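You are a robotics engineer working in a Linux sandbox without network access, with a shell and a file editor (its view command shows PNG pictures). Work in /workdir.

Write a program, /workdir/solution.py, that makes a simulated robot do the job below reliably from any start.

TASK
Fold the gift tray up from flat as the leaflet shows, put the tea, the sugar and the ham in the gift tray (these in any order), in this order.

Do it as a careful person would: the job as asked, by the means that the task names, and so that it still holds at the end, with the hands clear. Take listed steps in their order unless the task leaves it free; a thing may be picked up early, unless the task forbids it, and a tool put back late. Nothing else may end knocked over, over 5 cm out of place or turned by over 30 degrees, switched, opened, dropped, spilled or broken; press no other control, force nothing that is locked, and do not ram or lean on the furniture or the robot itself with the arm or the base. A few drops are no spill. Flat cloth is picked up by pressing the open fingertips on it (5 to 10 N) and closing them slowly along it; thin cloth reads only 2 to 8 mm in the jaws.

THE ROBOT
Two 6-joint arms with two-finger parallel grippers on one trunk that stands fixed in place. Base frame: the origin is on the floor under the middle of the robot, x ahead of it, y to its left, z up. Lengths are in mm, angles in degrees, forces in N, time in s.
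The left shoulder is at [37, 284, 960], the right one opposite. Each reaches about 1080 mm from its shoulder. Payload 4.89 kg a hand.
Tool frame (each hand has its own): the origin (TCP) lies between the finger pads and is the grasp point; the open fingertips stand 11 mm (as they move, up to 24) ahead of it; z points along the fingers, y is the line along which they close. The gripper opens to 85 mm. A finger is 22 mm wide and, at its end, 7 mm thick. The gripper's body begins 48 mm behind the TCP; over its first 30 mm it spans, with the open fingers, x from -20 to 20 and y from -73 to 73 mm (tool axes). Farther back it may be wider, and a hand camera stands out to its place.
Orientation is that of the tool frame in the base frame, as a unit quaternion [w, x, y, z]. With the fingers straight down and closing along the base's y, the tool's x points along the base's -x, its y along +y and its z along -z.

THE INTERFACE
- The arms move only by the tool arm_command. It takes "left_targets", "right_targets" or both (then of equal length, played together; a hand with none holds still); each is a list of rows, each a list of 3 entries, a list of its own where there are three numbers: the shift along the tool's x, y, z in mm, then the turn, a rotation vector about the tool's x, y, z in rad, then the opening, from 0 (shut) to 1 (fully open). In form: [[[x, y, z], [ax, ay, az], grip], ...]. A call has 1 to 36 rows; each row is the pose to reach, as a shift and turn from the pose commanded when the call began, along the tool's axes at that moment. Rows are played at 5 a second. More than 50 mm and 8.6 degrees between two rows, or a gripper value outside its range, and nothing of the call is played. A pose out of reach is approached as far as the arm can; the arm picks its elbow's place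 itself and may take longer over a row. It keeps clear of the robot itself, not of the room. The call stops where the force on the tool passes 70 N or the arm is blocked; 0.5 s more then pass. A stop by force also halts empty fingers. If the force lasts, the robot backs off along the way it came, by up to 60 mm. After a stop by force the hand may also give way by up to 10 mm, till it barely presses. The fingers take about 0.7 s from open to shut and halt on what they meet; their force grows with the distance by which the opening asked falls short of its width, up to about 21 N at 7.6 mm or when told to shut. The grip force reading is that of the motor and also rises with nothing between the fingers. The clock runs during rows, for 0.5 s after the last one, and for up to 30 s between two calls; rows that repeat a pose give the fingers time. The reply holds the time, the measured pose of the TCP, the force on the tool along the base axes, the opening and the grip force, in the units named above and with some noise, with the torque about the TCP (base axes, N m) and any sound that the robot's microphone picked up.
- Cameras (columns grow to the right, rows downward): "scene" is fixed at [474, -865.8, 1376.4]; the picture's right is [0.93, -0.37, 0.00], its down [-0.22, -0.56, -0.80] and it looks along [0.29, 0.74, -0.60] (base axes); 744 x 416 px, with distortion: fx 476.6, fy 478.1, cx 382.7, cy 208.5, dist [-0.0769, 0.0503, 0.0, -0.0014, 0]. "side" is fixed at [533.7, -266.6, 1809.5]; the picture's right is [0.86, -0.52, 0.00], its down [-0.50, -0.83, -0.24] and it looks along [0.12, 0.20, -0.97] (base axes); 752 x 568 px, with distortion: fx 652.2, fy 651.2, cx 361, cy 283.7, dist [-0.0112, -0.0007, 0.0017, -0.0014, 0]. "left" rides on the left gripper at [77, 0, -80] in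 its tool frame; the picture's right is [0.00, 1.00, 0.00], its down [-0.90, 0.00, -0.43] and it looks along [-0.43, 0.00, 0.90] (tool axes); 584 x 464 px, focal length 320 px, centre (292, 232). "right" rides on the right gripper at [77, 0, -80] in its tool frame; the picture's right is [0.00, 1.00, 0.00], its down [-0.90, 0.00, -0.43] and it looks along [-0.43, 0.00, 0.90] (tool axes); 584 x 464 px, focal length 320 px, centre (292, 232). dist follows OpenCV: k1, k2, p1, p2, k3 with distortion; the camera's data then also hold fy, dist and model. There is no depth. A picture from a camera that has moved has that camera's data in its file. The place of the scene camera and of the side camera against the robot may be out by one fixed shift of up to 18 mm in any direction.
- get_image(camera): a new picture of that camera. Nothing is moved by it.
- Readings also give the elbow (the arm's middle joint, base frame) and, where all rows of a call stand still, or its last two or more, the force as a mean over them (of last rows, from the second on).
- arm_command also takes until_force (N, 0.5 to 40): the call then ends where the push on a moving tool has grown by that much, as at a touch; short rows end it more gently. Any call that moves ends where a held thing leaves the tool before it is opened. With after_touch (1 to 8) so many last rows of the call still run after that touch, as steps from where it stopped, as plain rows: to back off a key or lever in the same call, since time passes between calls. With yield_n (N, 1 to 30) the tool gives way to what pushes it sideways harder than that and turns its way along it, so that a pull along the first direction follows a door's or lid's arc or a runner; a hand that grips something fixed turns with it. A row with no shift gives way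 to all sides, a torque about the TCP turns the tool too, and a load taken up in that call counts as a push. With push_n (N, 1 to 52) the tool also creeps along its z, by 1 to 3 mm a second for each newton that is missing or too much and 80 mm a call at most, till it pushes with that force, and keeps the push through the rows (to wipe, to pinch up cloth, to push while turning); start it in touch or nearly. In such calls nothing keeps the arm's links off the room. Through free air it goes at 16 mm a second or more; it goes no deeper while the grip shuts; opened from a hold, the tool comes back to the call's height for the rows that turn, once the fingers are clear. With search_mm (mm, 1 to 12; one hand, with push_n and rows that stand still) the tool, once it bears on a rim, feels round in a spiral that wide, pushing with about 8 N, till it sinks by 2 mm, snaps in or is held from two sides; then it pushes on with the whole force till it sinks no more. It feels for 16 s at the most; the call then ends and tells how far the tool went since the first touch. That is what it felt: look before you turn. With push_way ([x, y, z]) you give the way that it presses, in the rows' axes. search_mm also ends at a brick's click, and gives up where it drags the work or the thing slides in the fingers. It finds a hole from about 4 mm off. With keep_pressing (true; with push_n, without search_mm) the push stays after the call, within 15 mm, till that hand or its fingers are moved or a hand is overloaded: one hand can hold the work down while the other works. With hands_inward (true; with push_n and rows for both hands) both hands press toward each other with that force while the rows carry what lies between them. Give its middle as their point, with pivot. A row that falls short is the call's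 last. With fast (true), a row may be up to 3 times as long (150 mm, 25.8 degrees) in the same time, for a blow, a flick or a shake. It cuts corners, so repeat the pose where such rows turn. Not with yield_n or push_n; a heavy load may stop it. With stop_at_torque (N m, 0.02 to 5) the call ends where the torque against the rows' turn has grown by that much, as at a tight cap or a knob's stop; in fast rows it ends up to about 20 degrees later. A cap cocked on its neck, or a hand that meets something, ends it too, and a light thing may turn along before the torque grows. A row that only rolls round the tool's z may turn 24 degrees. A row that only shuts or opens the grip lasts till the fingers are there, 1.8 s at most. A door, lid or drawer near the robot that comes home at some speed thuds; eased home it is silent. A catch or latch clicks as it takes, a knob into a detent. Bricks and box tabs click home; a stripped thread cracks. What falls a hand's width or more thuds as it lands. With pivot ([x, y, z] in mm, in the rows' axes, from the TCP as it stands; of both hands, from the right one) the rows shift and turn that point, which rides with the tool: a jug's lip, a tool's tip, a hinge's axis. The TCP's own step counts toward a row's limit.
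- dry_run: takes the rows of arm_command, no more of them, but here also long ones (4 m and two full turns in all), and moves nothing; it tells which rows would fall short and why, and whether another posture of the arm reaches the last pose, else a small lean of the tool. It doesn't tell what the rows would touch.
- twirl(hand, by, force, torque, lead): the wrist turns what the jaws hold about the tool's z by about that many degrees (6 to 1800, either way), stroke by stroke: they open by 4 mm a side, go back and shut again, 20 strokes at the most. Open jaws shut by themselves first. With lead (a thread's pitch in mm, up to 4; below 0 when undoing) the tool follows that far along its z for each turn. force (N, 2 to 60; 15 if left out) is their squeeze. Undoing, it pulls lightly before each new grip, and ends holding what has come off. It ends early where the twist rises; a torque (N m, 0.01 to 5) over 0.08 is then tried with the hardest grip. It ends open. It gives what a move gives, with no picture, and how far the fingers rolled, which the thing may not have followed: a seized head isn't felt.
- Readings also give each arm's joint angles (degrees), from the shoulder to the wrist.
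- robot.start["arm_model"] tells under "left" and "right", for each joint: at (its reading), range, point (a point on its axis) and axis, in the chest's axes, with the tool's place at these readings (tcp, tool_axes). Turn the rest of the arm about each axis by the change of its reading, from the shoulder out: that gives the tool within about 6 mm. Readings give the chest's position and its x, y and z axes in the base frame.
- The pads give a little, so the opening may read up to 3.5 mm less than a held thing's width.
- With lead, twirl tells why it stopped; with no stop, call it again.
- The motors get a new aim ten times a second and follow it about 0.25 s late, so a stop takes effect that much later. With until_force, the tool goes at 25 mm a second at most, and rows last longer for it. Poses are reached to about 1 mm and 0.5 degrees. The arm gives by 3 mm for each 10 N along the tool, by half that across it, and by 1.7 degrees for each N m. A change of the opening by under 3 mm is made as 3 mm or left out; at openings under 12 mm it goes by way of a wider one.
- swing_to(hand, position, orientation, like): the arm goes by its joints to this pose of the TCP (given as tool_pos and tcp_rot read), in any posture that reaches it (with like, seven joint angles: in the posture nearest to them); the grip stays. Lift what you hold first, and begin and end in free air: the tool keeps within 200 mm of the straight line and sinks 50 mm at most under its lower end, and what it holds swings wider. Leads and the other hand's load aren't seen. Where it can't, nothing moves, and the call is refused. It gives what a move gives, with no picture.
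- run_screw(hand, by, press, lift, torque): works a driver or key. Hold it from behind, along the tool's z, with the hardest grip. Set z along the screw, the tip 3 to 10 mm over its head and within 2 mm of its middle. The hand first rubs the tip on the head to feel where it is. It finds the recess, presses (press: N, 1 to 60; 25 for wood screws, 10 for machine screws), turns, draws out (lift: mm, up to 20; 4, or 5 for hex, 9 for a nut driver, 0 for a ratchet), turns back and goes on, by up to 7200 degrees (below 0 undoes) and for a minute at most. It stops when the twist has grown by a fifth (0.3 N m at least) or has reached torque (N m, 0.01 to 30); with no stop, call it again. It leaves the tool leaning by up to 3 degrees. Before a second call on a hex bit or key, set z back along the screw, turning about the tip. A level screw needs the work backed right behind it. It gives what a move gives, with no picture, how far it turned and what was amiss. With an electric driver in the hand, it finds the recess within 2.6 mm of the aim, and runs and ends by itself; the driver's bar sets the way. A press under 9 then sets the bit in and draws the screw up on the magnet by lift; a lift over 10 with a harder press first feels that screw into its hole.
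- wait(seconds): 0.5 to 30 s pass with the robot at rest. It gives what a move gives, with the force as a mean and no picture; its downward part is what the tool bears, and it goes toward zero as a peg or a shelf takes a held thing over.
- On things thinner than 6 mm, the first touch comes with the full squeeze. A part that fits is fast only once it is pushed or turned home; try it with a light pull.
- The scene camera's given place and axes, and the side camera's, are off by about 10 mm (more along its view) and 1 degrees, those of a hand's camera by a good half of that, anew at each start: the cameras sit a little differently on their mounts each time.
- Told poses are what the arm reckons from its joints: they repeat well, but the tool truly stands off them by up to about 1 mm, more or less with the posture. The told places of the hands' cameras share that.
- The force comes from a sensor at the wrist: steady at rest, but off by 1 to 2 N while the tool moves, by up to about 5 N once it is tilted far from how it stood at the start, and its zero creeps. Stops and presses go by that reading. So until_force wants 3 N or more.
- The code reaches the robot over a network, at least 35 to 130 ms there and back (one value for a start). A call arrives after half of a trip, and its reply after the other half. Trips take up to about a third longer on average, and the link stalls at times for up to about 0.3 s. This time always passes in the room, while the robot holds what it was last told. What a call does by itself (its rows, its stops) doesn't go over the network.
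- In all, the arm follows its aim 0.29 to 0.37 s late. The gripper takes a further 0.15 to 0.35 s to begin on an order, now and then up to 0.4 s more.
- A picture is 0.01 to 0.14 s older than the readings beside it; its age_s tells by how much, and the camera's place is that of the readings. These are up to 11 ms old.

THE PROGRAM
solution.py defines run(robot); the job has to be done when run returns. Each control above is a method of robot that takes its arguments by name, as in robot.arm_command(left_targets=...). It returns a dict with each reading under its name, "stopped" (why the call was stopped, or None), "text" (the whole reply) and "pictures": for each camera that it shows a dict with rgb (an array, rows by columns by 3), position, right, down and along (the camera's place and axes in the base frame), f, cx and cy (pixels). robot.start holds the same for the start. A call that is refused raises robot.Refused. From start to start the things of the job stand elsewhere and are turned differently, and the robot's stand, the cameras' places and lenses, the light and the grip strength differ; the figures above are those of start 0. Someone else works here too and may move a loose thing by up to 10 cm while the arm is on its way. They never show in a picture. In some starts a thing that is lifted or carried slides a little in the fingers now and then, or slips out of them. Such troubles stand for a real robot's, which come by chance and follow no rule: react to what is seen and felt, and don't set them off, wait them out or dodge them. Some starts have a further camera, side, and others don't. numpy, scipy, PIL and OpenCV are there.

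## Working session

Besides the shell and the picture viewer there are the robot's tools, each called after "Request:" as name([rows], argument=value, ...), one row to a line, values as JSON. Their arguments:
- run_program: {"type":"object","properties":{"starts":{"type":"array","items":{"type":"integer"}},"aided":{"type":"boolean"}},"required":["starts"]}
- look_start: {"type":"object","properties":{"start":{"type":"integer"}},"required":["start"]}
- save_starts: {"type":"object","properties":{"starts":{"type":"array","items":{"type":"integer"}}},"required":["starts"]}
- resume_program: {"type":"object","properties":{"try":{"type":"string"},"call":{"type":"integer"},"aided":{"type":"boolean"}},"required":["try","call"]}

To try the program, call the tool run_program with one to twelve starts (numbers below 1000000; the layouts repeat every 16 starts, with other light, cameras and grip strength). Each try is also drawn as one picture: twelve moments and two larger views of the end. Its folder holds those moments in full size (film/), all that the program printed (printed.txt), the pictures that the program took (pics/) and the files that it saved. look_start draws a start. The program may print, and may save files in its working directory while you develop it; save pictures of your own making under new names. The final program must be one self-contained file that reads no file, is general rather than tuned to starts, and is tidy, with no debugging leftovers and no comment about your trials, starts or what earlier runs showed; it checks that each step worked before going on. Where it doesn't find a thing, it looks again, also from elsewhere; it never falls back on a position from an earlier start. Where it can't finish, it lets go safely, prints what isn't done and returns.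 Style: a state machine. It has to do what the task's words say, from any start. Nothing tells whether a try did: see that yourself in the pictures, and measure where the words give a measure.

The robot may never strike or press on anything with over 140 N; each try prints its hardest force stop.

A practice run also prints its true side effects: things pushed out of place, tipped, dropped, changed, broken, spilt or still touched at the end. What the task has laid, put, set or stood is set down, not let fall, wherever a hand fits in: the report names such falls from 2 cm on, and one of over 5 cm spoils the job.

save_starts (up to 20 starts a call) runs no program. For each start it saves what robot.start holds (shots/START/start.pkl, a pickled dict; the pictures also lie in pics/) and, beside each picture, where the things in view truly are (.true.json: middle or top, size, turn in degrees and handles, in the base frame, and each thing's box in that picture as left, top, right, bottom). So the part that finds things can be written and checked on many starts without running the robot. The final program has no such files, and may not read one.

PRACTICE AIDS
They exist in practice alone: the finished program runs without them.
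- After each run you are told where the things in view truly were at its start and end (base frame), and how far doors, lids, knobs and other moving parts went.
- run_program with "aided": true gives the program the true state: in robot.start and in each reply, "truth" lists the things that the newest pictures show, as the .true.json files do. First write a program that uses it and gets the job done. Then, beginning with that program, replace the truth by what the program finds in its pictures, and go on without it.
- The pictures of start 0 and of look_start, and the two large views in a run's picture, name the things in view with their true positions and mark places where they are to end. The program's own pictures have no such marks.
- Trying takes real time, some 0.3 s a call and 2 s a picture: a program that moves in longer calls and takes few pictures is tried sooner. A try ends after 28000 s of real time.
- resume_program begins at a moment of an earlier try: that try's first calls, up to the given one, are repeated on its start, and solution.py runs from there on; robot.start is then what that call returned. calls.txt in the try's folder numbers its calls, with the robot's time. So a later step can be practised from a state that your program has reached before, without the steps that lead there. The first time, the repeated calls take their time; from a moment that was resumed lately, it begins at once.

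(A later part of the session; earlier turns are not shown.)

View /workdir/v/a.png

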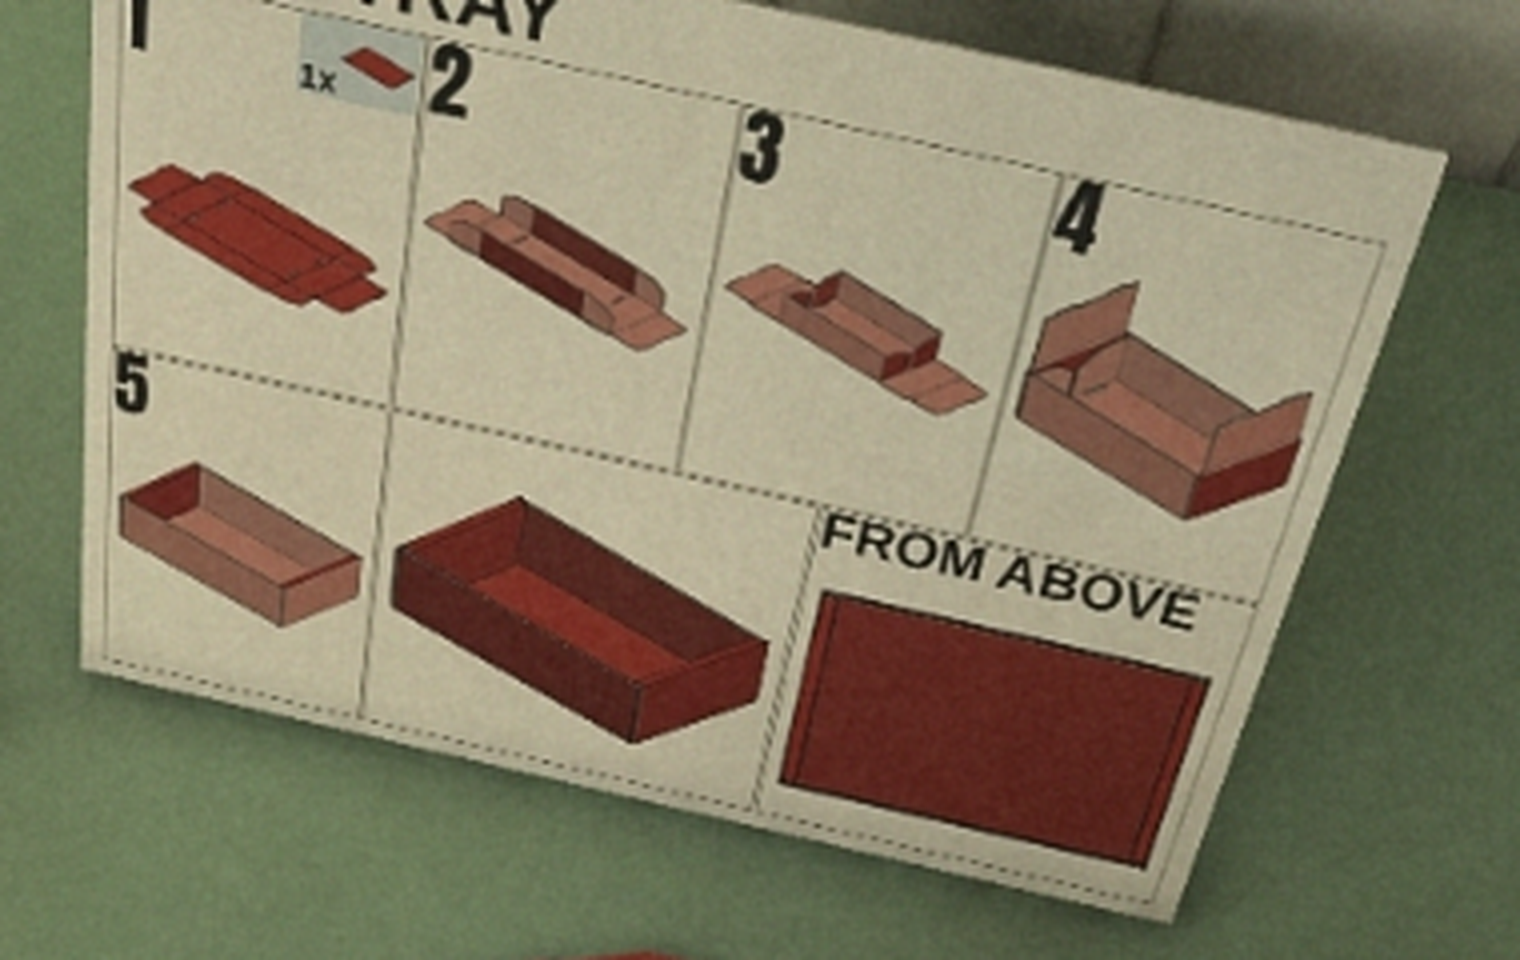

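View /workdir/v/b.png

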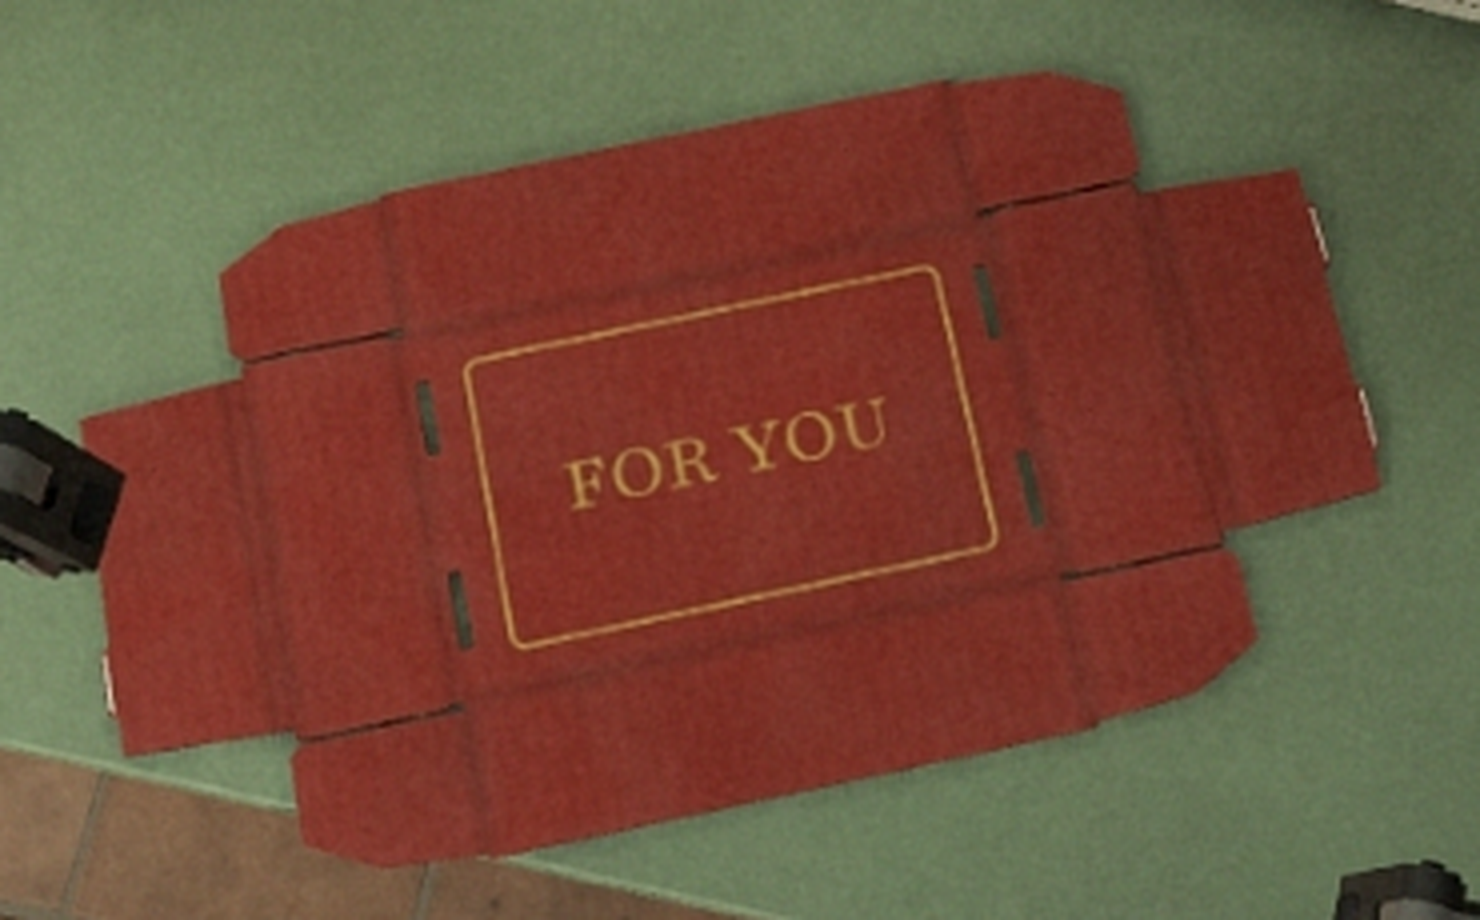

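```bash
mkdir -p /workdir/dev; cd /workdir/dev; cat > lib0.py <<'E'
import numpy as np, cv2, json, pickle
from scipy.spatial.transform import Rotation as Rot
np.set_printoptions(precision=1, suppress=True, linewidth=200)
HANDS=('left','right')
Z=np.array([0,0,1.])
def quat_R(q): return Rot.from_quat([q[1],q[2],q[3],q[0]]).as_matrix()
def rot(axis,deg): 
    a=np.asarray(axis,float); return Rot.from_rotvec(a/np.linalg.norm(a)*np.radians(deg)).as_matrix()
def down(xdir):
    x=np.array([xdir[0],xdir[1],0.]); x/=np.linalg.norm(x); z=-Z
    return np.column_stack([x,np.cross(z,x),z])
def lean(R,toward,deg):
    "wrist leans toward that horizontal direction"
    return rot(np.cross(Z,toward),deg)@R if deg else R
class Bot:
    def __init__(s,robot):
        s.r=robot; s.last=robot.start; s.cmd={}; s.grip={}; s.n=0; s.truth={}
        for h in HANDS: s.sync(h); s.grip[h]=min(1,s.last[h+'_width']/85)
        s.note(s.last)
    def note(s,rep):
        for t in rep.get('truth',[]) or []:
            s.truth[t['name']]=t
    def pos(s,h): return np.array(s.last[h+'_tool_pos'],float)
    def R(s,h): return quat_R(s.last[h+'_tcp_rot'])
    def F(s,h): return np.array(s.last[h+'_ft_force'],float)
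    def sync(s,h): s.cmd[h]=(s.pos(h),s.R(h))
    def dense(s,paths,step,turn):
        cur={h:(s.cmd[h][0],s.cmd[h][1],s.grip[h]) for h in paths}
        out={h:[] for h in paths}
        for k in range(max(len(p) for p in paths.values())):
            n=1; tg={}
            for h,p in paths.items():
                w=p[min(k,len(p)-1)]; c=cur[h]
                w=(c[0] if w[0] is None else np.array(w[0],float), c[1] if w[1] is None else w[1], c[2] if len(w)<3 or w[2] is None else w[2])
                rv=Rot.from_matrix(c[1].T@w[1]).as_rotvec(); tg[h]=(w,rv)
                n=max(n,int(np.ceil(np.linalg.norm(w[0]-c[0])/step-1e-6)),int(np.ceil(np.degrees(np.linalg.norm(rv))/turn-1e-6)))
            for h,(w,rv) in tg.items():
                c=cur[h]
                for i in range(1,n+1):
                    out[h].append((c[0]+(w[0]-c[0])*i/n,c[1]@Rot.from_rotvec(rv*i/n).as_matrix(),w[2]))
                cur[h]=w
        return out
    def rows(s,h,poses):
        p0,R0=s.cmd[h]
        return [[(R0.T@(p-p0)).tolist(),Rot.from_matrix(R0.T@R).as_rotvec().tolist(),float(g)] for p,R,g in poses]
    def move(s,left=None,right=None,step=40,turn=8,**kw):
        paths={h:p for h,p in (('left',left),('right',right)) if p}
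        d=s.dense(paths,step,turn); n=len(next(iter(d.values())))
        for i in range(0,n,36):
            a={h+'_targets':s.rows(h,d[h][i:i+36]) for h in d}
            rep=s.r.arm_command(**a,**kw); s.last=rep; s.n+=1; s.note(rep)
            for h in d:
                p,R,g=d[h][i:i+36][-1]; s.cmd[h]=(p,R); s.grip[h]=g
            if rep['stopped'] or 'push_n' in kw or 'yield_n' in kw:
                for h in d: s.sync(h)
            if rep['stopped']:
                print('  stopped:',rep['stopped']); break
        return rep
    def go(s,h,path,**kw): return s.move(**{h:path},**kw)
    def look(s,cam):
        rep=s.r.get_image(camera=cam); s.n+=1; s.note(rep); return rep['pictures'][cam]
    def show(s,tag=''):
        print(tag,'t=%.1f'%s.last['t'],*[f"| {h[0]} {s.pos(h)} d{s.pos(h)-s.cmd[h][0]} F{s.F(h)} w{s.last[h+'_width']}" for h in HANDS])
    def angles(s,tag=''):
        print(tag,{n.replace('gift tray ','').replace('left ','L').replace('right ','R').replace(' wall',''):t['now'] for n,t in sorted(s.truth.items()) if 'now' in t and abs(t['now'])>0.4},s.truth['gift tray']['centre'],s.truth['gift tray']['yaw'],s.truth['gift tray']['tilt'])
E
cat > e1.py <<'E'
def run(robot):
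    b=Bot(robot)
    print(type(robot.start['truth']), str(robot.start['truth'])[:300])
    T=b.truth['gift tray']; c=np.array(T['centre']); c[2]=740
    R0=down([-1,0,0])
    b.move(left=[([600,330,1000],R0,0)],right=[([c[0]-40,c[1],960],R0,1)])
    print(b.last['text'], list(b.last), list(b.last['pictures']))
    b.look('right')
    b.move(right=[([c[0]-20,c[1]-130,830],R0,1)]); b.look('right')
    b.move(right=[([c[0]+150,c[1],900],lean(R0,[-1,0,0],25),1)]); b.look('right')
    # look at the other's fingers
    b.move(right=[([c[0],c[1]-130,860],lean(down([0,-1,0]),[0,-1,0],60),1)])
    b.move(left=[([c[0],c[1]+20,880],R0,0)]); b.look('right')
    b.move(left=[([c[0],c[1]+20,880],down([0,1,0]),0)]); b.look('right');b.look('scene')
    b.move(left=[([c[0],c[1]+20,880],down([0,1,0]),1)]*4); b.look('right')
    b.move(right=[([c[0],c[1]-250,900],R0,0)],left=[([c[0],c[1]+50,790],R0,0)])
    b.show('above')
    b.move(left=[([c[0],c[1]+50,750],R0,0)],step=3,until_force=4); b.show('touch base'); print(b.last['text'])
    b.move(left=[(None,None)]*3); b.show('still')
    b.move(left=[(b.cmd['left'][0]+10*Z,None)]*3); b.show('up 10')
    b.move(left=[([c[0]-150,c[1]+50,780],R0,0)]); b.show('above table')
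    b.move(left=[([c[0]-150,c[1]+50,750],R0,0)],step=1.5,until_force=4); b.show('touch table')
    b.move(left=[(None,None)]*3); b.show('still')
    b.move(left=[(b.cmd['left'][0]+10*Z,None)]*3); b.show('up 10')
E
cat lib0.py e1.py > ../solution.py; pip list 2>/dev/null
```

```text
(no output)
```

Request:
run_program(starts=[4], aided=true)

```text
start 4: the program ran to its end; ended at 34 s after 22 calls; force stops 0; side effects: none; picture: runs/002_start4/film.png
truly, at the start (base frame, mm): gift tray middle [665.0, -2.0, 741.0], turned 91.0 degrees; tea middle [719.0, 278.0, 750.0], turned -90.0 degrees; gift tray inside top [661.0, -2.0, 743.0], turned 91.0 degrees; sugar middle [486.0, -193.0, 750.0], turned 22.0 degrees; ham middle [564.0, -348.0, 751.0], turned -120.0 degrees; gift tray left inner wall middle [667.0, -199.0, 741.0], turned to 0.0 degrees (shut 90.0, open 0.0); gift tray left wall top middle [667.0, -169.0, 741.0], turned to 0.0 degrees (shut 90.0, open 0.0); gift tray left back ear middle [574.0, -138.0, 741.0], turned to 0.0 degrees (shut 90.0, open 0.0); gift tray left outer wall middle [666.0, -138.0, 741.0], turned to 0.0 degrees (shut 90.0, open 0.0); gift tray left front ear middle [759.0, -136.0, 741.0], turned to 0.0 degrees (shut 90.0, open 0.0); gift tray right back ear middle [570.0, 131.0, 741.0], turned to 0.0 degrees (shut 90.0, open 0.0); gift tray right inner wall middle [662.0, 195.0, 741.0], turned to 0.0 degrees (shut 90.0, open 0.0); gift tray right wall top middle [663.0, 165.0, 741.0], turned to 0.0 degrees (shut 90.0, open 0.0); gift tray right outer wall middle [663.0, 134.0, 741.0], turned to 0.0 degrees (shut 90.0, open 0.0); gift tray back wall middle [570.0, -3.0, 741.0], turned to 0.0 degrees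 (shut 90.0, open 0.0); gift tray right front ear middle [756.0, 134.0, 741.0], turned to 0.0 degrees (shut 90.0, open 0.0)
truly, at the end (base frame, mm): gift tray middle [665.0, -2.0, 741.0], turned 91.0 degrees; tea middle [719.0, 278.0, 750.0], turned -90.0 degrees; gift tray inside top [661.0, -2.0, 743.0], turned 91.0 degrees; sugar middle [486.0, -193.0, 750.0], turned 22.0 degrees; ham middle [564.0, -348.0, 751.0], turned -120.0 degrees; gift tray back wall middle [570.0, -3.0, 741.0], turned to -0.0 degrees (shut 90.0, open 0.0); gift tray right back ear middle [570.0, 131.0, 741.0], turned to -0.0 degrees (shut 90.0, open 0.0); gift tray left inner wall middle [667.0, -199.0, 741.0], turned to -0.0 degrees (shut 90.0, open 0.0); gift tray right outer wall middle [663.0, 134.0, 741.0], turned to 0.0 degrees (shut 90.0, open 0.0); gift tray left wall top middle [667.0, -169.0, 741.0], turned to -0.0 degrees (shut 90.0, open 0.0); gift tray right wall top middle [663.0, 165.0, 741.0], turned to -0.0 degrees (shut 90.0, open 0.0); gift tray left outer wall middle [666.0, -138.0, 741.0], turned to -0.0 degrees (shut 90.0, open 0.0); gift tray left back ear middle [574.0, -138.0, 742.0], turned to 0.0 degrees (shut 90.0, open 0.0); gift tray right inner wall middle [662.0, 195.0, 741.0], turned to -0.0 degrees (shut 90.0, open 0.0); gift tray left front ear middle [759.0, -136.0, 742.0], turned to 0.0 degrees (shut 90.0, open 0.0); gift tray front wall middle [759.0, -1.0, 741.0], turned to -0.0 degrees (shut 90.0, open 0.0)
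truly, parts that move: gift tray left inner wall turns from 90 (shut) to 0 (open) degrees: 0 at the start, 0 to 0 on the way, -0 at the end; gift tray left wall top turns from 90 (shut) to 0 (open) degrees: 0 at the start, 0 to 0 on the way, -0 at the end; gift tray left back ear turns from 90 (shut) to 0 (open) degrees: 0 at the start, 0 to 0 on the way, 0 at the end; gift tray left outer wall turns from 90 (shut) to 0 (open) degrees: 0 at the start, 0 to 0 on the way, -0 at the end; gift tray left front ear turns from 90 (shut) to 0 (open) degrees: 0 at the start, 0 to 0 on the way, 0 at the end; gift tray right back ear turns from 90 (shut) to 0 (open) degrees: 0 at the start, 0 to 0 on the way, -0 at the end; gift tray right inner wall turns from 90 (shut) to 0 (open) degrees: 0 at the start, 0 to 0 on the way, -0 at the end; gift tray right wall top turns from 90 (shut) to 0 (open) degrees: 0 at the start, 0 to 0 on the way, -0 at the end
 allow a turn about the tool's z of", 'chest position', 'chest axes', 'truth', 'pictures'] []
above t=21.6 | l [665.   48.2 790.4] d[0.  0.2 0.4] F[-0.1 -0.3 -0.3] w0.0 | r [ 665.4 -252.1  899.7] d[ 0.4 -0.1 -0.3] F[ 0.4  0.4 -0.6] w0.0
  stopped: stopped in row 10 (left hand): the force on the tool changed by as much as was asked; the commanded pose now lies on the row's line, as far along as the tool got
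touch base t=24.2 | l [665.   48.2 767. ] d[0. 0. 0.] F[ 0.2 -0.3  0.6] w0.0 | r [ 665.2 -252.1  899.9] d[ 0.2 -0.1 -0.1] F[ 0.6  0.2 -0.8] w0.0
t: 24.2
left_tool_pos: [665.0, 48.2, 767.0]
left_tcp_rot: [-0.002, 0.002, 1.0, 0.0]
left_ft_force: [0.2, -0.3, 0.6]
left_ft_torque: [0.04, 0.02, 0.0]
left_width: 0.0
left_gripper_force: 31.5
left_joint angles: [20.7, 44.7, 0.0, 85.6, 130.0, 89.9, 20.5]
left_elbow: [337.0, 307.9, 1261.9]
right_tool_pos: [665.2, -252.1, 899.9]
right_tcp_rot: [-0.001, 0.0, 1.0, 0.001]
right_ft_force: [0.6, 0.2, -0.8]
right_ft_torque: [-0.03, 0.09, 0.0]
right_width: 0.0
right_gripper_force: 32.8
right_joint angles: [3.2, 24.9, 0.0, 96.3, 121.1, 89.9, 3.1]
right_elbow: [238.0, -403.0, 1346.0]
left joints allow a turn about the tool's z of: [190.0, -150.0]
chest position: [0.1, 0.1, 960.0]
chest axes: [[1.0, 0.0, 0.0], [0.0, 1.0, 0.0], [0.0, 0.0, 1.0]]
stopped in row 10 (left hand): the force on the tool changed by as much as was asked; the commanded pose now lies on the row's line, as far along as the tool got
still t=25.5 | l [665.   48.2 767. ] d[0. 0. 0.] F[ 0.  -0.3  0. ] w0.0 | r [ 665.2 -252.1  899.9] d[ 0.2 -0.1 -0.1] F[ 0.3  0.3 -1.1] w0.0
up 10 t=26.8 | l [664.7  48.1 777. ] d[-0.3 -0.1  0. ] F[-0.1  0.4 -1.4] w0.0 | r [ 665.2 -252.1  899.9] d[ 0.2 -0.1 -0.1] F[ 0.1  0.2 -0.9] w0.0
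above table t=28.3 | l [514.4  47.4 779.1] d[-0.6 -0.6 -0.9] F[0.2 0.4 0. ] w0.0 | r [ 665.2 -252.   899.8] d[ 0.2  0.  -0.2] F[ 0.5 -0.1 -0.8] w0.0
  stopped: stopped in row 13 (left hand): the force on the tool changed by as much as was asked; the commanded pose now lies on the row's line, as far along as the tool got
touch table t=31.4 | l [514.6  47.3 764. ] d[0. 0. 0.] F[-0.3 -0.1  0.6] w0.0 | r [ 665.2 -252.1  899.9] d[ 0.2 -0.1 -0.1] F[ 0.5 -0.1 -0.8] w0.0
still t=32.7 | l [514.7  47.3 764. ] d[0.1 0.  0. ] F[-0.1 -0.1  0. ] w0.0 | r [ 665.2 -252.1  899.9] d[ 0.2 -0.1 -0.1] F[ 0.6  0.  -0.7] w0.0
up 10 t=34.1 | l [515.1  47.4 773.8] d[ 0.5  0.1 -0.2] F[ 0.2 -0.5 -0.4] w0.0 | r [ 665.2 -252.1  899.9] d[ 0.2 -0.1 -0.1] F[ 0.4 -0.2 -0.8] w0.0
```

```bash
cd /workdir; ls runs/002_start4 runs/002_start4/pics; head -c 2500 runs/002_start4/printed.txt; cat runs/002_start4/calls.txt | cut -c1-200 | head; cat > dev/mont.py <<'E'
import sys,glob
from PIL import Image,ImageDraw
def mont(files,out='/workdir/v/m.png',n=3,W=584,crop=None):
    ims=[Image.open(f).convert('RGB') for f in files]
    if crop: ims=[i.crop(crop) for i in ims]
    ims=[i.resize((W,int(i.height*W/i.width)),Image.LANCZOS) for i in ims]
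    H=max(i.height for i in ims); n=min(n,len(ims))
    M=Image.new('RGB',(W*n,H*((len(ims)+n-1)//n)))
    for k,(i,f) in enumerate(zip(ims,files)):
        ImageDraw.Draw(i).text((4,4),'/'.join(f.split('/')[-3::2]),fill='yellow'); M.paste(i,((k%n)*W,(k//n)*H))
    M.save(out)
if __name__=='__main__':
    mont(sys.argv[3:],n=int(sys.argv[1]),W=int(sys.argv[2]))
E
python3 dev/mont.py 3 584 $(ls runs/002_start4/pics/*.png | grep -v 000_ | grep right)
```

```text
runs/002_start4:
calls.txt
film
film.png
pics
printed.txt
solution.py

runs/002_start4/pics:
000_left.json
000_left.png
000_right.json
000_right.png
000_scene.json
000_scene.png
000_side.json
000_side.png
002_right.json
002_right.png
004_right.json
004_right.png
007_right.json
007_right.png
011_right.json
011_right.png
013_right.json
013_right.png
014_scene.json
014_scene.png
016_right.json
016_right.png
<class 'list'> [{'name': 'gift tray', 'centre': [665.0, -2.0, 741.0], 'size': [216.0, 133.0, 3.0], 'yaw': 91.0, 'tilt': 0, 'foot_top_z': [740.0, 743.0]}, {'name': 'tea', 'centre': [719.0, 278.0, 750.0], 'size': [88.0, 50.0, 21.0], 'yaw': -90.0, 'tilt': 0, 'foot_top_z': [740.0, 761.0]}, {'name': 'gift tray inside',
t: 2.5
left_tool_pos: [599.5, 330.4, 999.8]
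left_tcp_rot: [-0.001, 0.0, 1.0, -0.001]
left_ft_force: [-0.4, -0.1, -0.2]
left_ft_torque: [0.02, -0.08, -0.01]
left_width: 0.0
left_gripper_force: 30.2
left_joint angles: [-4.8, 8.6, 0.0, 102.0, 110.5, 89.9, -4.8]
left_elbow: [123.9, 418.0, 1379.9]
right_tool_pos: [625.0, -1.7, 959.7]
right_tcp_rot: [0.0, 0.0, 1.0, -0.001]
right_ft_force: [0.9, 0.8, -0.5]
right_ft_torque: [-0.1, 0.12, 0.01]
right_width: 85.3
right_gripper_force: 0.1
right_joint angles: [25.5, 30.9, 0.0, 77.4, 108.2, 90.1, 25.5]
right_elbow: [254.1, -320.0, 1325.1]
left joints allow a turn about the tool's z of: [170.0, -180.0]
right joints allow a turn about the tool's z of: [150.0, -200.0]
chest position: [0.2, 0.2, 960.0]
chest axes: [[1.0, 0.0001, 0.0], [-0.0001, 1.0, 0.0], [0.0, 0.0, 1.0]] ['stopped', 'text', 't', 'left_tool_pos', 'left_tcp_rot', 'left_ft_force', 'left_ft_torque', 'left_width', 'left_gripper_force', 'left_joint angles', 'left_elbow', 'right_tool_pos', 'right_tcp_rot', 'right_ft_force', 'right_ft_torque', 'right_width', 'right_gripper_force', 'right_joint angles', 'right_elbow', "left joints allow a turn about the tool's z of", "right joints allow a turn about the tool's z of", 'chest position', 'chest axes', 'truth', 'pictures'] []
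above t=21.6 | l [665.   48.2 790.4] d[0.  0.2 0.4] F[-0.1 -0.3 -0.3] w0.0 | r [ 665.4 -252.1  899.7] d[ 0.4 -0.1 -0.3] F[ 0.4  0.4 -0.6] w0.0
  stopped: stopped in row 10 (left hand): the force on the tool changed by as much as was asked; the commanded pose now lies on the row's line, as far along as the tool got
touch base t=24.2 | l [665.   48.2 767. ] d[0. 0. 0.] F[ 0.2 -0.3  0.6] w0.0 | r [ 665.2 -252.1  899.9] d[ 0.2 -0.1 -0.1] F[ 0.6  0.2 -0.8] w0.0
t: 24.2
left_tool_pos: [665.0, 48.2, 767.0]
left_tcp_rot: [-0.002, 0.002, 1.0, 0.0]
left_ft_force: [0.2, -0.3, 0.6]
left_ft_torque: [0.04, 0.02, 0.0]
left_width: 0.0
left_gripper_force: 31.5
left_joint angles: [20.7, 44.7, 0.0, 85.6, 130.0, 89.9, 20.5]
left_elbow: [337.0, 307.9, 1261.9]
right_tool_pos: [665.2, -252.1, 899.9]
right_tcp_rot: [-0.001, 0.0, 1.0, 0.001]
right_ft_force: [0.6, 0.2, -0.8]
right_ft_torque: [-0.03, 0.09, 0.0]
ri1 2.5 s arm_command
2 2.5 s get_image
3 4.2 s arm_command
4 4.3 s get_image
5 6.4 s arm_command
6 6.4 s get_image
7 9.5 s arm_command
8 12.2 s arm_command
9 12.2 s get_image
10 15.3 s arm_command
```

View /workdir/v/m.png

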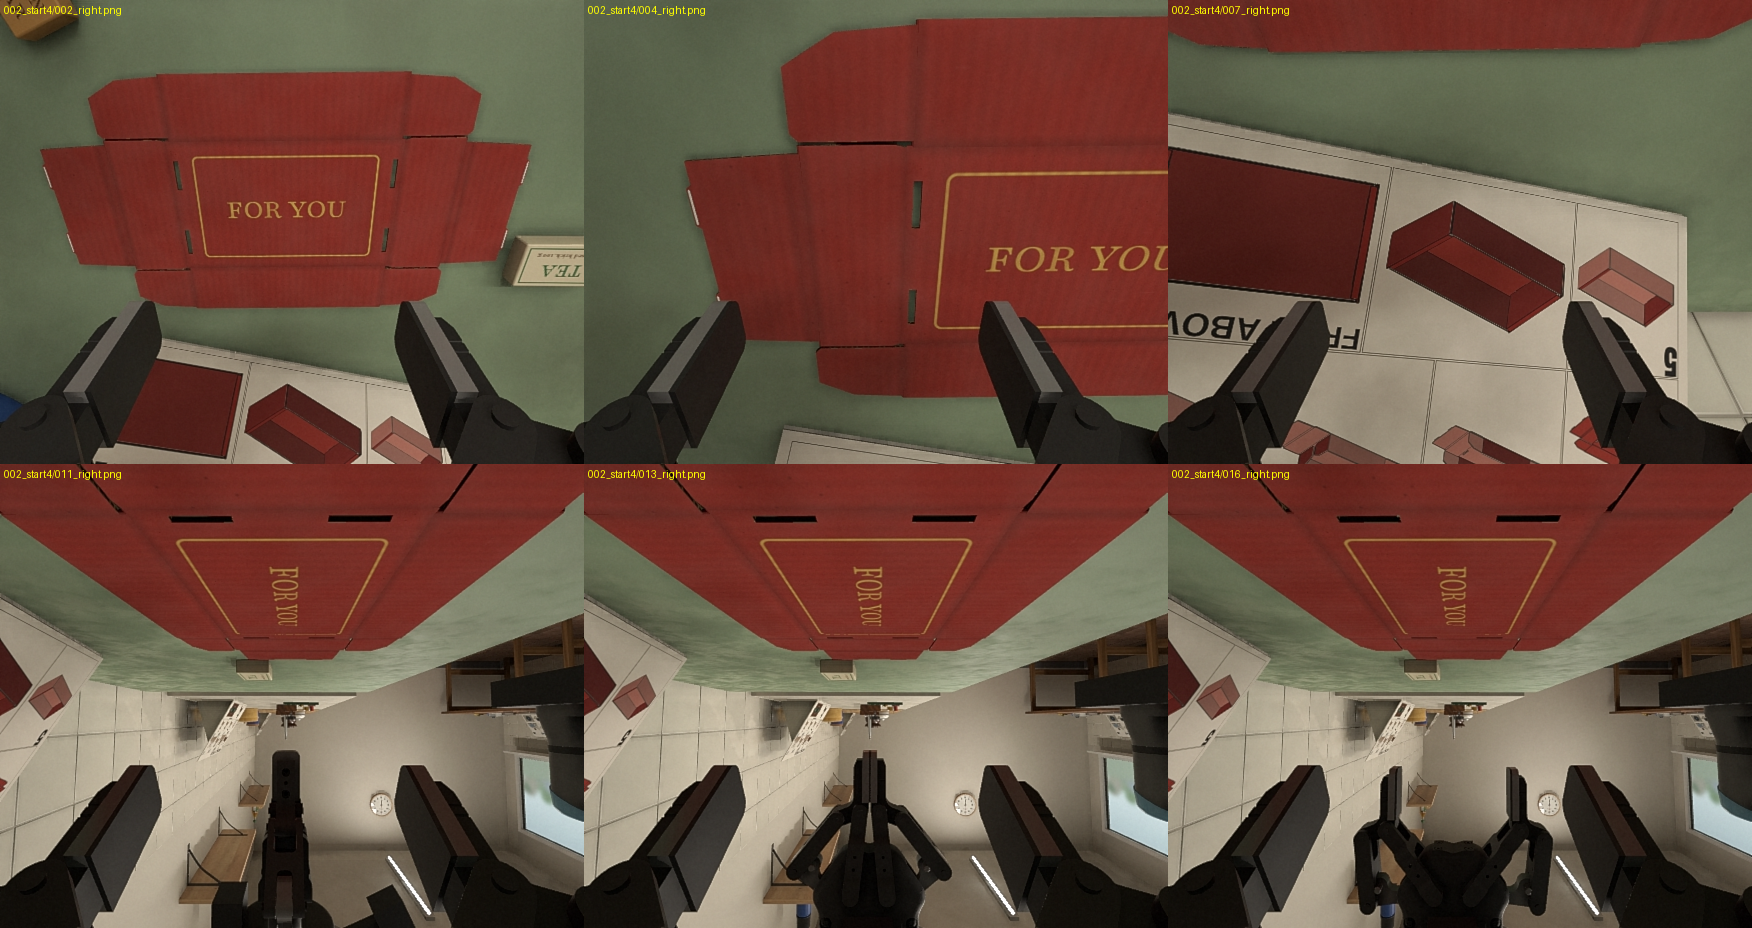

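```bash
cd /workdir; cat > dev/rect.py <<'E'
import json,cv2,numpy as np
def load(f):
    c=json.load(open(f.replace('.png','.json'))); c={k:(np.array(v) if isinstance(v,list) else v) for k,v in c.items()}; c['rgb']=cv2.imread(f)[:,:,::-1].copy(); return c
def project(c,P):
    d=np.asarray(P,float)-c['position']; z=d@c['along']; x=d@c['right']/z; y=d@c['down']/z
    if 'dist' in c:
        k1,k2,p1,p2,k3=c['dist']; r2=x*x+y*y; k=1+k1*r2+k2*r2**2+k3*r2**3
        x,y=x*k+2*p1*x*y+p2*(r2+2*x*x), y*k+p1*(r2+2*y*y)+2*p2*x*y
    return np.stack([c['f']*x+c['cx'],c.get('fy',c['f'])*y+c['cy']],-1)
def rect(c,cen,yaw,ur,vr,s):
    u=np.arange(ur[0],ur[1],1/s); v=np.arange(vr[1],vr[0],-1/s); U,V=np.meshgrid(u,v); a=np.radians(yaw)
    P=np.stack([cen[0]+U*np.cos(a)-V*np.sin(a),cen[1]+U*np.sin(a)+V*np.cos(a),U*0+cen[2]],-1)
    q=project(c,P).astype(np.float32)
    return cv2.remap(c['rgb'],q[...,0],q[...,1],cv2.INTER_CUBIC)
E
cd dev; python3 -c "
from rect import *
c=load('../runs/002_start4/pics/002_right.png')
s=4
im=rect(c,[665,-2,743],91,(-240,240),(-135,135),s)
im=np.clip(im*1.5,0,255).astype(np.uint8)
for u in range(-240,240,20): cv2.line(im,((u+240)*s,0),((u+240)*s,12),(255,255,0),1); cv2.putText(im,str(u),((u+240)*s-10,24),0,.4,(255,255,0))
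for v in range(-120,135,20): cv2.line(im,(0,(135-v)*s),(12,(135-v)*s),(255,255,0),1); cv2.putText(im,str(v),(14,(135-v)*s+4),0,.4,(255,255,0))
cv2.imwrite('../v/a.png',im[:,:,::-1])
"
```

```text
(no output)
```

View /workdir/v/a.png

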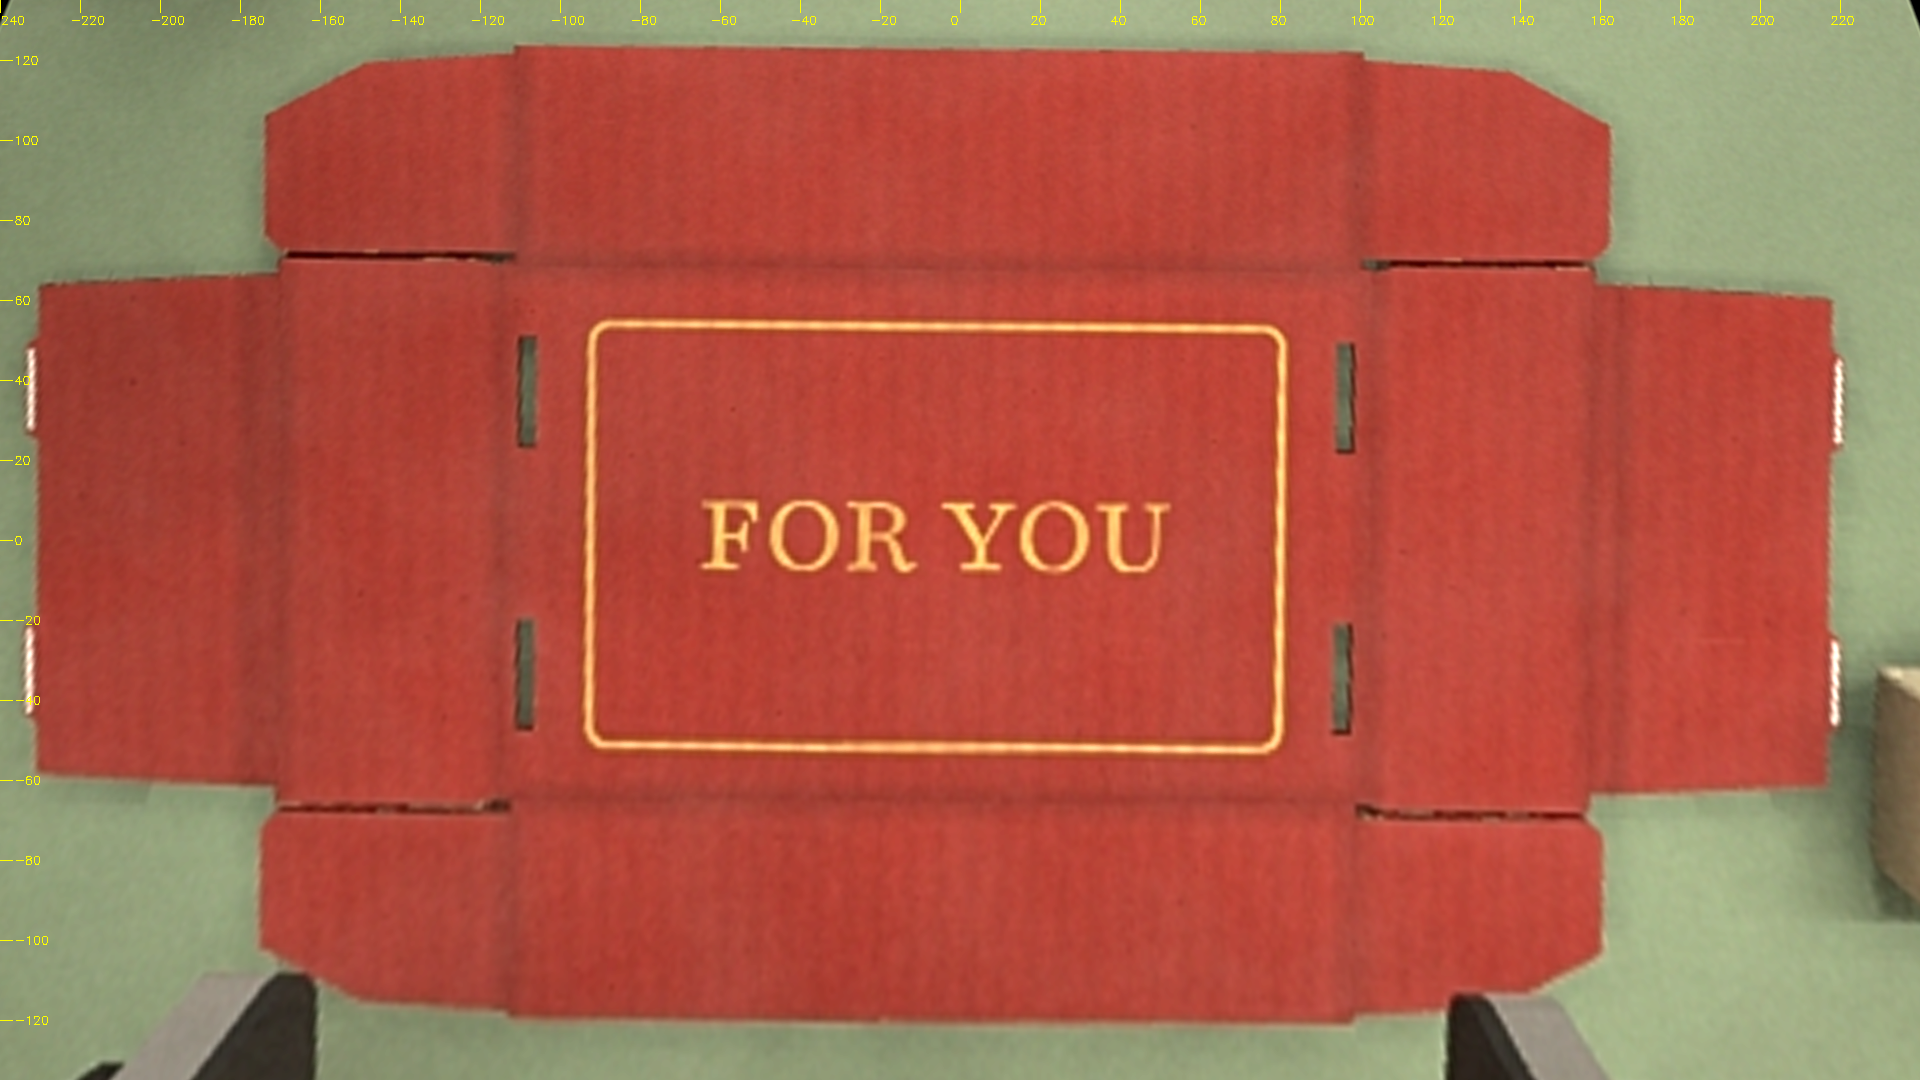

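```bash
cd /workdir/dev; cat > e2.py <<'E'
def tcp(tip,R,ext=24.0): return np.array(tip,float)-ext*R[:,2]
def run(robot):
    b=Bot(robot)
    T=b.truth['gift tray']; c=np.array(T['centre']); c[2]=740; a=np.radians(T['yaw'])
    U=np.array([np.cos(a),np.sin(a),0]); V=np.array([-np.sin(a),np.cos(a),0])
    if U[1]<0: U,V=-U,-V
    P=lambda u,v,z: c+u*U+v*V+z*Z     # V points to the robot
    RH=lean(down(V),-U,20); RW=down(V)
    b.move(right=[(tcp(P(-60,-30,60),RH),RH,0)],left=[(tcp(P(70,140,80),RW),RW,0)])
    b.move(right=[(tcp(P(-60,-30,15),RH),RH,0)],left=[(tcp(P(70,140,10),RW),RW,0)])
    b.move(right=[(tcp(P(-60,-30,0),RH),RH,0)],step=2,until_force=4); b.show('H touch')
    b.move(right=[(b.cmd['right'][0]-4*Z,None)]*3); b.show('H press')
    b.move(left=[(tcp(P(70,140,0.5),RW),RW,0)]*2)
    b.move(left=[(tcp(P(70,125,0.5),RW),RW,0)],step=1.5,until_force=4); b.show('W touch')
    v0=(b.pos('left')-c)@V; print('v0',v0)
    b.look('left'); b.look('right')
    for dz,dv in ((0.5,1),(3,1.3),(6,1.7),(10,2.5),(15,4)):
        b.move(left=[(tcp(P(70,v0-dv,dz),RW),RW,0)]*2,step=2); b.show(f'lift {dz}'); b.angles()
    b.look('left'); b.look('right'); b.angles()
    def at(th,r=45):
        t=np.radians(th); return P(70,66.5+r*np.cos(t)+2*np.sin(t)+(11 if th<=90 else 11),1.5+r*np.sin(t)-2*np.cos(t))
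    for th in (30,45,60,75,90):
        b.move(left=[(tcp(at(th),RW),RW,0)]*2,step=4); b.show(f'arc {th}'); b.angles()
    b.look('right')
    b.move(left=[(tcp(at(90)+50*V,RW),RW,0)]*2,step=10); b.look('left'); b.angles('released 90')
    robot.wait(seconds=5); b.look('left'); b.angles('5 s later')
    for th in (105,120,135,150):
        b.move(left=[(tcp(at(k),RW),RW,0) for k in range(60,th+1,15)]+[(None,None)]*2,step=5); b.show(f'arc {th}'); b.angles()
        b.move(left=[(tcp(at(k)+3*Z,RW),RW,0) for k in range(th,59,-15)]+[(tcp(at(60)+20*V,RW),RW,0)],step=8); b.look('left'); b.angles(f'released {th}')
    robot.wait(seconds=20); b.look('left'); b.angles('20 s later')
E
cat lib0.py e2.py > ../solution.py
```

```text
(no output)
```

Request:
run_program(starts=[4], aided=true)

```text
start 4: the program ran to its end; ended at 86 s after 39 calls; force stops 0; side effects: gift is still touched; picture: runs/003_start4/film.png
truly, at the start (base frame, mm): gift tray middle [665.0, -2.0, 741.0], turned 91.0 degrees; tea middle [719.0, 278.0, 750.0], turned -90.0 degrees; gift tray inside top [661.0, -2.0, 743.0], turned 91.0 degrees; sugar middle [486.0, -193.0, 750.0], turned 22.0 degrees; ham middle [564.0, -348.0, 751.0], turned -120.0 degrees; gift tray left inner wall middle [667.0, -199.0, 741.0], turned to 0.0 degrees (shut 90.0, open 0.0); gift tray left wall top middle [667.0, -169.0, 741.0], turned to 0.0 degrees (shut 90.0, open 0.0); gift tray left back ear middle [574.0, -138.0, 741.0], turned to 0.0 degrees (shut 90.0, open 0.0); gift tray left outer wall middle [666.0, -138.0, 741.0], turned to 0.0 degrees (shut 90.0, open 0.0); gift tray left front ear middle [759.0, -136.0, 741.0], turned to 0.0 degrees (shut 90.0, open 0.0); gift tray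 right back ear middle [570.0, 131.0, 741.0], turned to 0.0 degrees (shut 90.0, open 0.0); gift tray right inner wall middle [662.0, 195.0, 741.0], turned to 0.0 degrees (shut 90.0, open 0.0); gift tray right wall top middle [663.0, 165.0, 741.0], turned to 0.0 degrees (shut 90.0, open 0.0); gift tray right outer wall middle [663.0, 134.0, 741.0], turned to 0.0 degrees (shut 90.0, open 0.0); gift tray back wall middle [570.0, -3.0, 741.0], turned to 0.0 degrees (shut 90.0, open 0.0); gift tray right front ear middle [756.0, 134.0, 741.0], turned to 0.0 degrees (shut 90.0, open 0.0)
truly, at the end (base frame, mm): gift tray middle [667.0, -2.0, 741.0], turned 90.0 degrees; tea middle [719.0, 278.0, 750.0], turned -90.0 degrees; gift tray inside top [663.0, -2.0, 743.0], turned 90.0 degrees; sugar middle [486.0, -193.0, 750.0], turned 22.0 degrees; ham middle [564.0, -348.0, 751.0], turned -120.0 degrees; gift tray left outer wall middle [666.0, -138.0, 742.0], turned to 0.0 degrees (shut 90.0, open 0.0); gift tray left front ear middle [759.0, -137.0, 742.0], turned to 0.0 degrees (shut 90.0, open 0.0); gift tray back wall middle [573.0, -1.0, 741.0], turned to -0.0 degrees (shut 90.0, open 0.0); gift tray front wall middle [761.0, -3.0, 742.0], turned to 0.0 degrees (shut 90.0, open 0.0); gift tray right back ear middle [576.0, 133.0, 742.0], turned to 0.0 degrees (shut 90.0, open 0.0); gift tray left wall top middle [666.0, -169.0, 742.0], turned to -0.0 degrees (shut 90.0, open 0.0); gift tray left inner wall middle [666.0, -199.0, 742.0], turned to -0.0 degrees (shut 90.0, open 0.0); gift tray left back ear middle [573.0, -136.0, 742.0], turned to 0.0 degrees (shut 90.0, open 0.0); gift tray right outer wall middle [668.0, 134.0, 741.0], turned to -0.0 degrees (shut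 90.0, open 0.0); gift tray right wall top middle [669.0, 165.0, 741.0], turned to -0.0 degrees (shut 90.0, open 0.0); gift tray right inner wall middle [669.0, 195.0, 741.0], turned to 0.0 degrees (shut 90.0, open 0.0)
truly, parts that move: gift tray left inner wall turns from 90 (shut) to 0 (open) degrees: 0 at the start, 0 to 0 on the way, -0 at the end; gift tray left wall top turns from 90 (shut) to 0 (open) degrees: 0 at the start, 0 to 0 on the way, -0 at the end; gift tray left back ear turns from 90 (shut) to 0 (open) degrees: 0 at the start, 0 to 0 on the way, 0 at the end; gift tray left outer wall turns from 90 (shut) to 0 (open) degrees: 0 at the start, 0 to 0 on the way, 0 at the end; gift tray left front ear turns from 90 (shut) to 0 (open) degrees: 0 at the start, 0 to 0 on the way, 0 at the end; gift tray right back ear turns from 90 (shut) to 0 (open) degrees: 0 at the start, 0 to 0 on the way, 0 at the end; gift tray right inner wall turns from 90 (shut) to 0 (open) degrees: 0 at the start, 0 to 0 on the way, 0 at the end; gift tray right wall top turns from 90 (shut) to 0 (open) degrees: 0 at the start, 0 to 0 on the way, -0 at the end
] d[ 0.8 -0.6  4. ] F[0.9 0.1 0.3] w0.0
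 {} [667.0, -2.0, 741.0] 90.0 0
lift 6 t=14.6 | l [535.3  65.2 769. ] d[-0.8 -0.6 -1. ] F[ 0.3  0.4 -1.1] w0.0 | r [696.9 -70.3 766.5] d[ 0.8 -0.6  4. ] F[ 0.9 -0.2  0.4] w0.0
 {} [667.0, -2.0, 741.0] 90.0 0
lift 10 t=16.1 | l [536.9  65.4 773.2] d[-0.  -0.4 -0.8] F[-0.1 -0.2 -0.7] w0.0 | r [696.9 -70.3 766.5] d[ 0.8 -0.6  4. ] F[0.7 0.  0.3] w0.0
 {} [667.0, -2.0, 741.0] 90.0 0
lift 15 t=17.6 | l [538.   65.2 778.6] d[-0.4 -0.6 -0.4] F[-0.3 -0.1 -0.5] w0.0 | r [696.9 -70.3 766.5] d[ 0.8 -0.6  4. ] F[ 0.8 -0.2  0.4] w0.0
 {} [667.0, -2.0, 741.0] 90.0 0
 {} [667.0, -2.0, 741.0] 90.0 0
arc 30 t=19.2 | l [546.1  65.5 785.8] d[-0.2 -0.4 -0.5] F[-0.1 -1.1 -0.5] w0.0 | r [696.9 -70.3 766.5] d[ 0.8 -0.6  4. ] F[ 0.9 -0.1  0.3] w0.0
 {} [667.0, -2.0, 741.0] 90.0 0
arc 45 t=20.7 | l [552.6  65.9 795.2] d[-0.5 -0.2 -0.7] F[ 0.2  0.4 -0.6] w0.0 | r [696.9 -70.3 766.5] d[ 0.8 -0.6  4. ] F[ 1.  -0.2  0.2] w0.0
 {} [667.0, -2.0, 741.0] 90.0 0
arc 60 t=22.2 | l [561.7  66.2 802.6] d[-0.4 -0.  -0.9] F[ 0.  -0.6 -0.9] w0.0 | r [696.9 -70.3 766.5] d[ 0.8 -0.6  4. ] F[1.1 0.1 0.1] w0.0
 {} [667.0, -2.0, 741.0] 90.0 0
arc 75 t=23.7 | l [572.3  66.2 807.5] d[-0.4 -0.2 -0.9] F[ 0.  -0.6 -0.2] w0.0 | r [696.9 -70.3 766.5] d[ 0.8 -0.6  4. ] F[0.8 0.2 0.1] w0.0
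 {} [667.0, -2.0, 741.0] 90.0 0
arc 90 t=25.2 | l [583.9  66.7 809.5] d[-0.4  0.1 -1. ] F[-0.5  0.6 -0.2] w0.0 | r [696.9 -70.3 766.5] d[ 0.8 -0.6  4. ] F[0.8 0.2 0.5] w0.0
 {} [667.0, -2.0, 741.0] 90.0 0
released 90 {} [667.0, -2.0, 741.0] 90.0 0
5 s later {} [667.0, -2.0, 741.0] 90.0 0
arc 105 t=37.0 | l [595.6  66.3 808.9] d[-0.4 -0.5 -0.6] F[-0.5 -0.1  0.1] w0.0 | r [696.9 -70.3 766.5] d[ 0.8 -0.6  4. ] F[0.6 0.  0.5] w0.0
 {} [667.0, -2.0, 741.0] 90.0 0
released 105 {} [667.0, -2.0, 741.0] 90.0 0
arc 120 t=44.1 | l [607.1  66.6 804.6] d[ 0.  -0.4 -0.9] F[-0.3  0.1 -0.4] w0.0 | r [696.9 -70.3 766.5] d[ 0.8 -0.6  4. ] F[1.  0.3 0.4] w0.0
 {} [667.0, -2.0, 741.0] 90.0 0
released 120 {} [667.0, -2.0, 741.0] 90.0 0
arc 135 t=52.1 | l [616.   67.  798.1] d[-0.7 -0.2 -0.6] F[-0.3  0.2  0. ] w0.0 | r [696.9 -70.3 766.5] d[ 0.8 -0.6  4. ] F[0.7 0.1 0.3] w0.0
 {} [667.0, -2.0, 741.0] 90.0 0
released 135 {} [667.0, -2.0, 741.0] 90.0 0
arc 150 t=61.2 | l [624.   67.1 789.2] d[-0.3 -0.2 -0.5] F[-0.1 -0.3 -0.4] w0.0 | r [696.9 -70.3 766.5] d[ 0.8 -0.6  4. ] F[0.8 0.1 0.6] w0.0
 {} [667.0, -2.0, 741.0] 90.0 0
released 150 {} [667.0, -2.0, 741.0] 90.0 0
20 s later {} [667.0, -2.0, 741.0] 90.0 0
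```

```bash
cd /workdir; head -12 runs/003_start4/printed.txt | cut -c1-220
```

```text
  stopped: stopped in row 8 (right hand): the force on the tool changed by as much as was asked; the commanded pose now lies on the row's line, as far along as the tool got
H touch t=5.9 | l [523.6  65.6 773.9] d[-0.2  0.1 -0.1] F[-0.3  0.2 -0.2] w0.0 | r [696.1 -69.7 766.5] d[0. 0. 0.] F[ 0.3  0.8 -0.2] w0.0
H press t=7.2 | l [523.4  65.6 774.1] d[-0.4  0.1  0.1] F[-0.1  0.2 -0.2] w0.0 | r [696.1 -70.  765.9] d[ 0.  -0.3  3.4] F[-1.4  0.2  6. ] w0.0
  stopped: stopped in row 9 (left hand): the force on the tool changed by as much as was asked; the commanded pose now lies on the row's line, as far along as the tool got
W touch t=10.7 | l [534.4  66.  765.2] d[0. 0. 0.] F[-0.2  0.   0.1] w0.0 | r [696.9 -70.3 766.5] d[ 0.8 -0.6  4. ] F[1.1 0.1 0.8] w0.0
v0 129.39334534968944
lift 0.5 t=12.0 | l [535.3  65.  764. ] d[-0.1 -0.7 -0.5] F[-0.3  0.2 -0.9] w0.0 | r [696.9 -70.3 766.5] d[ 0.8 -0.6  4. ] F[1.1 0.2 0.2] w0.0
 {} [667.0, -2.0, 741.0] 90.0 0
lift 3 t=13.3 | l [535.3  65.  766.1] d[-0.4 -0.8 -0.9] F[-0.3 -0.1 -0.4] w0.0 | r [696.9 -70.3 766.5] d[ 0.8 -0.6  4. ] F[0.9 0.1 0.3] w0.0
 {} [667.0, -2.0, 741.0] 90.0 0
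lift 6 t=14.6 | l [535.3  65.2 769. ] d[-0.8 -0.6 -1. ] F[ 0.3  0.4 -1.1] w0.0 | r [696.9 -70.3 766.5] d[ 0.8 -0.6  4. ] F[ 0.9 -0.2  0.4] w0.0
 {} [667.0, -2.0, 741.0] 90.0 0
```

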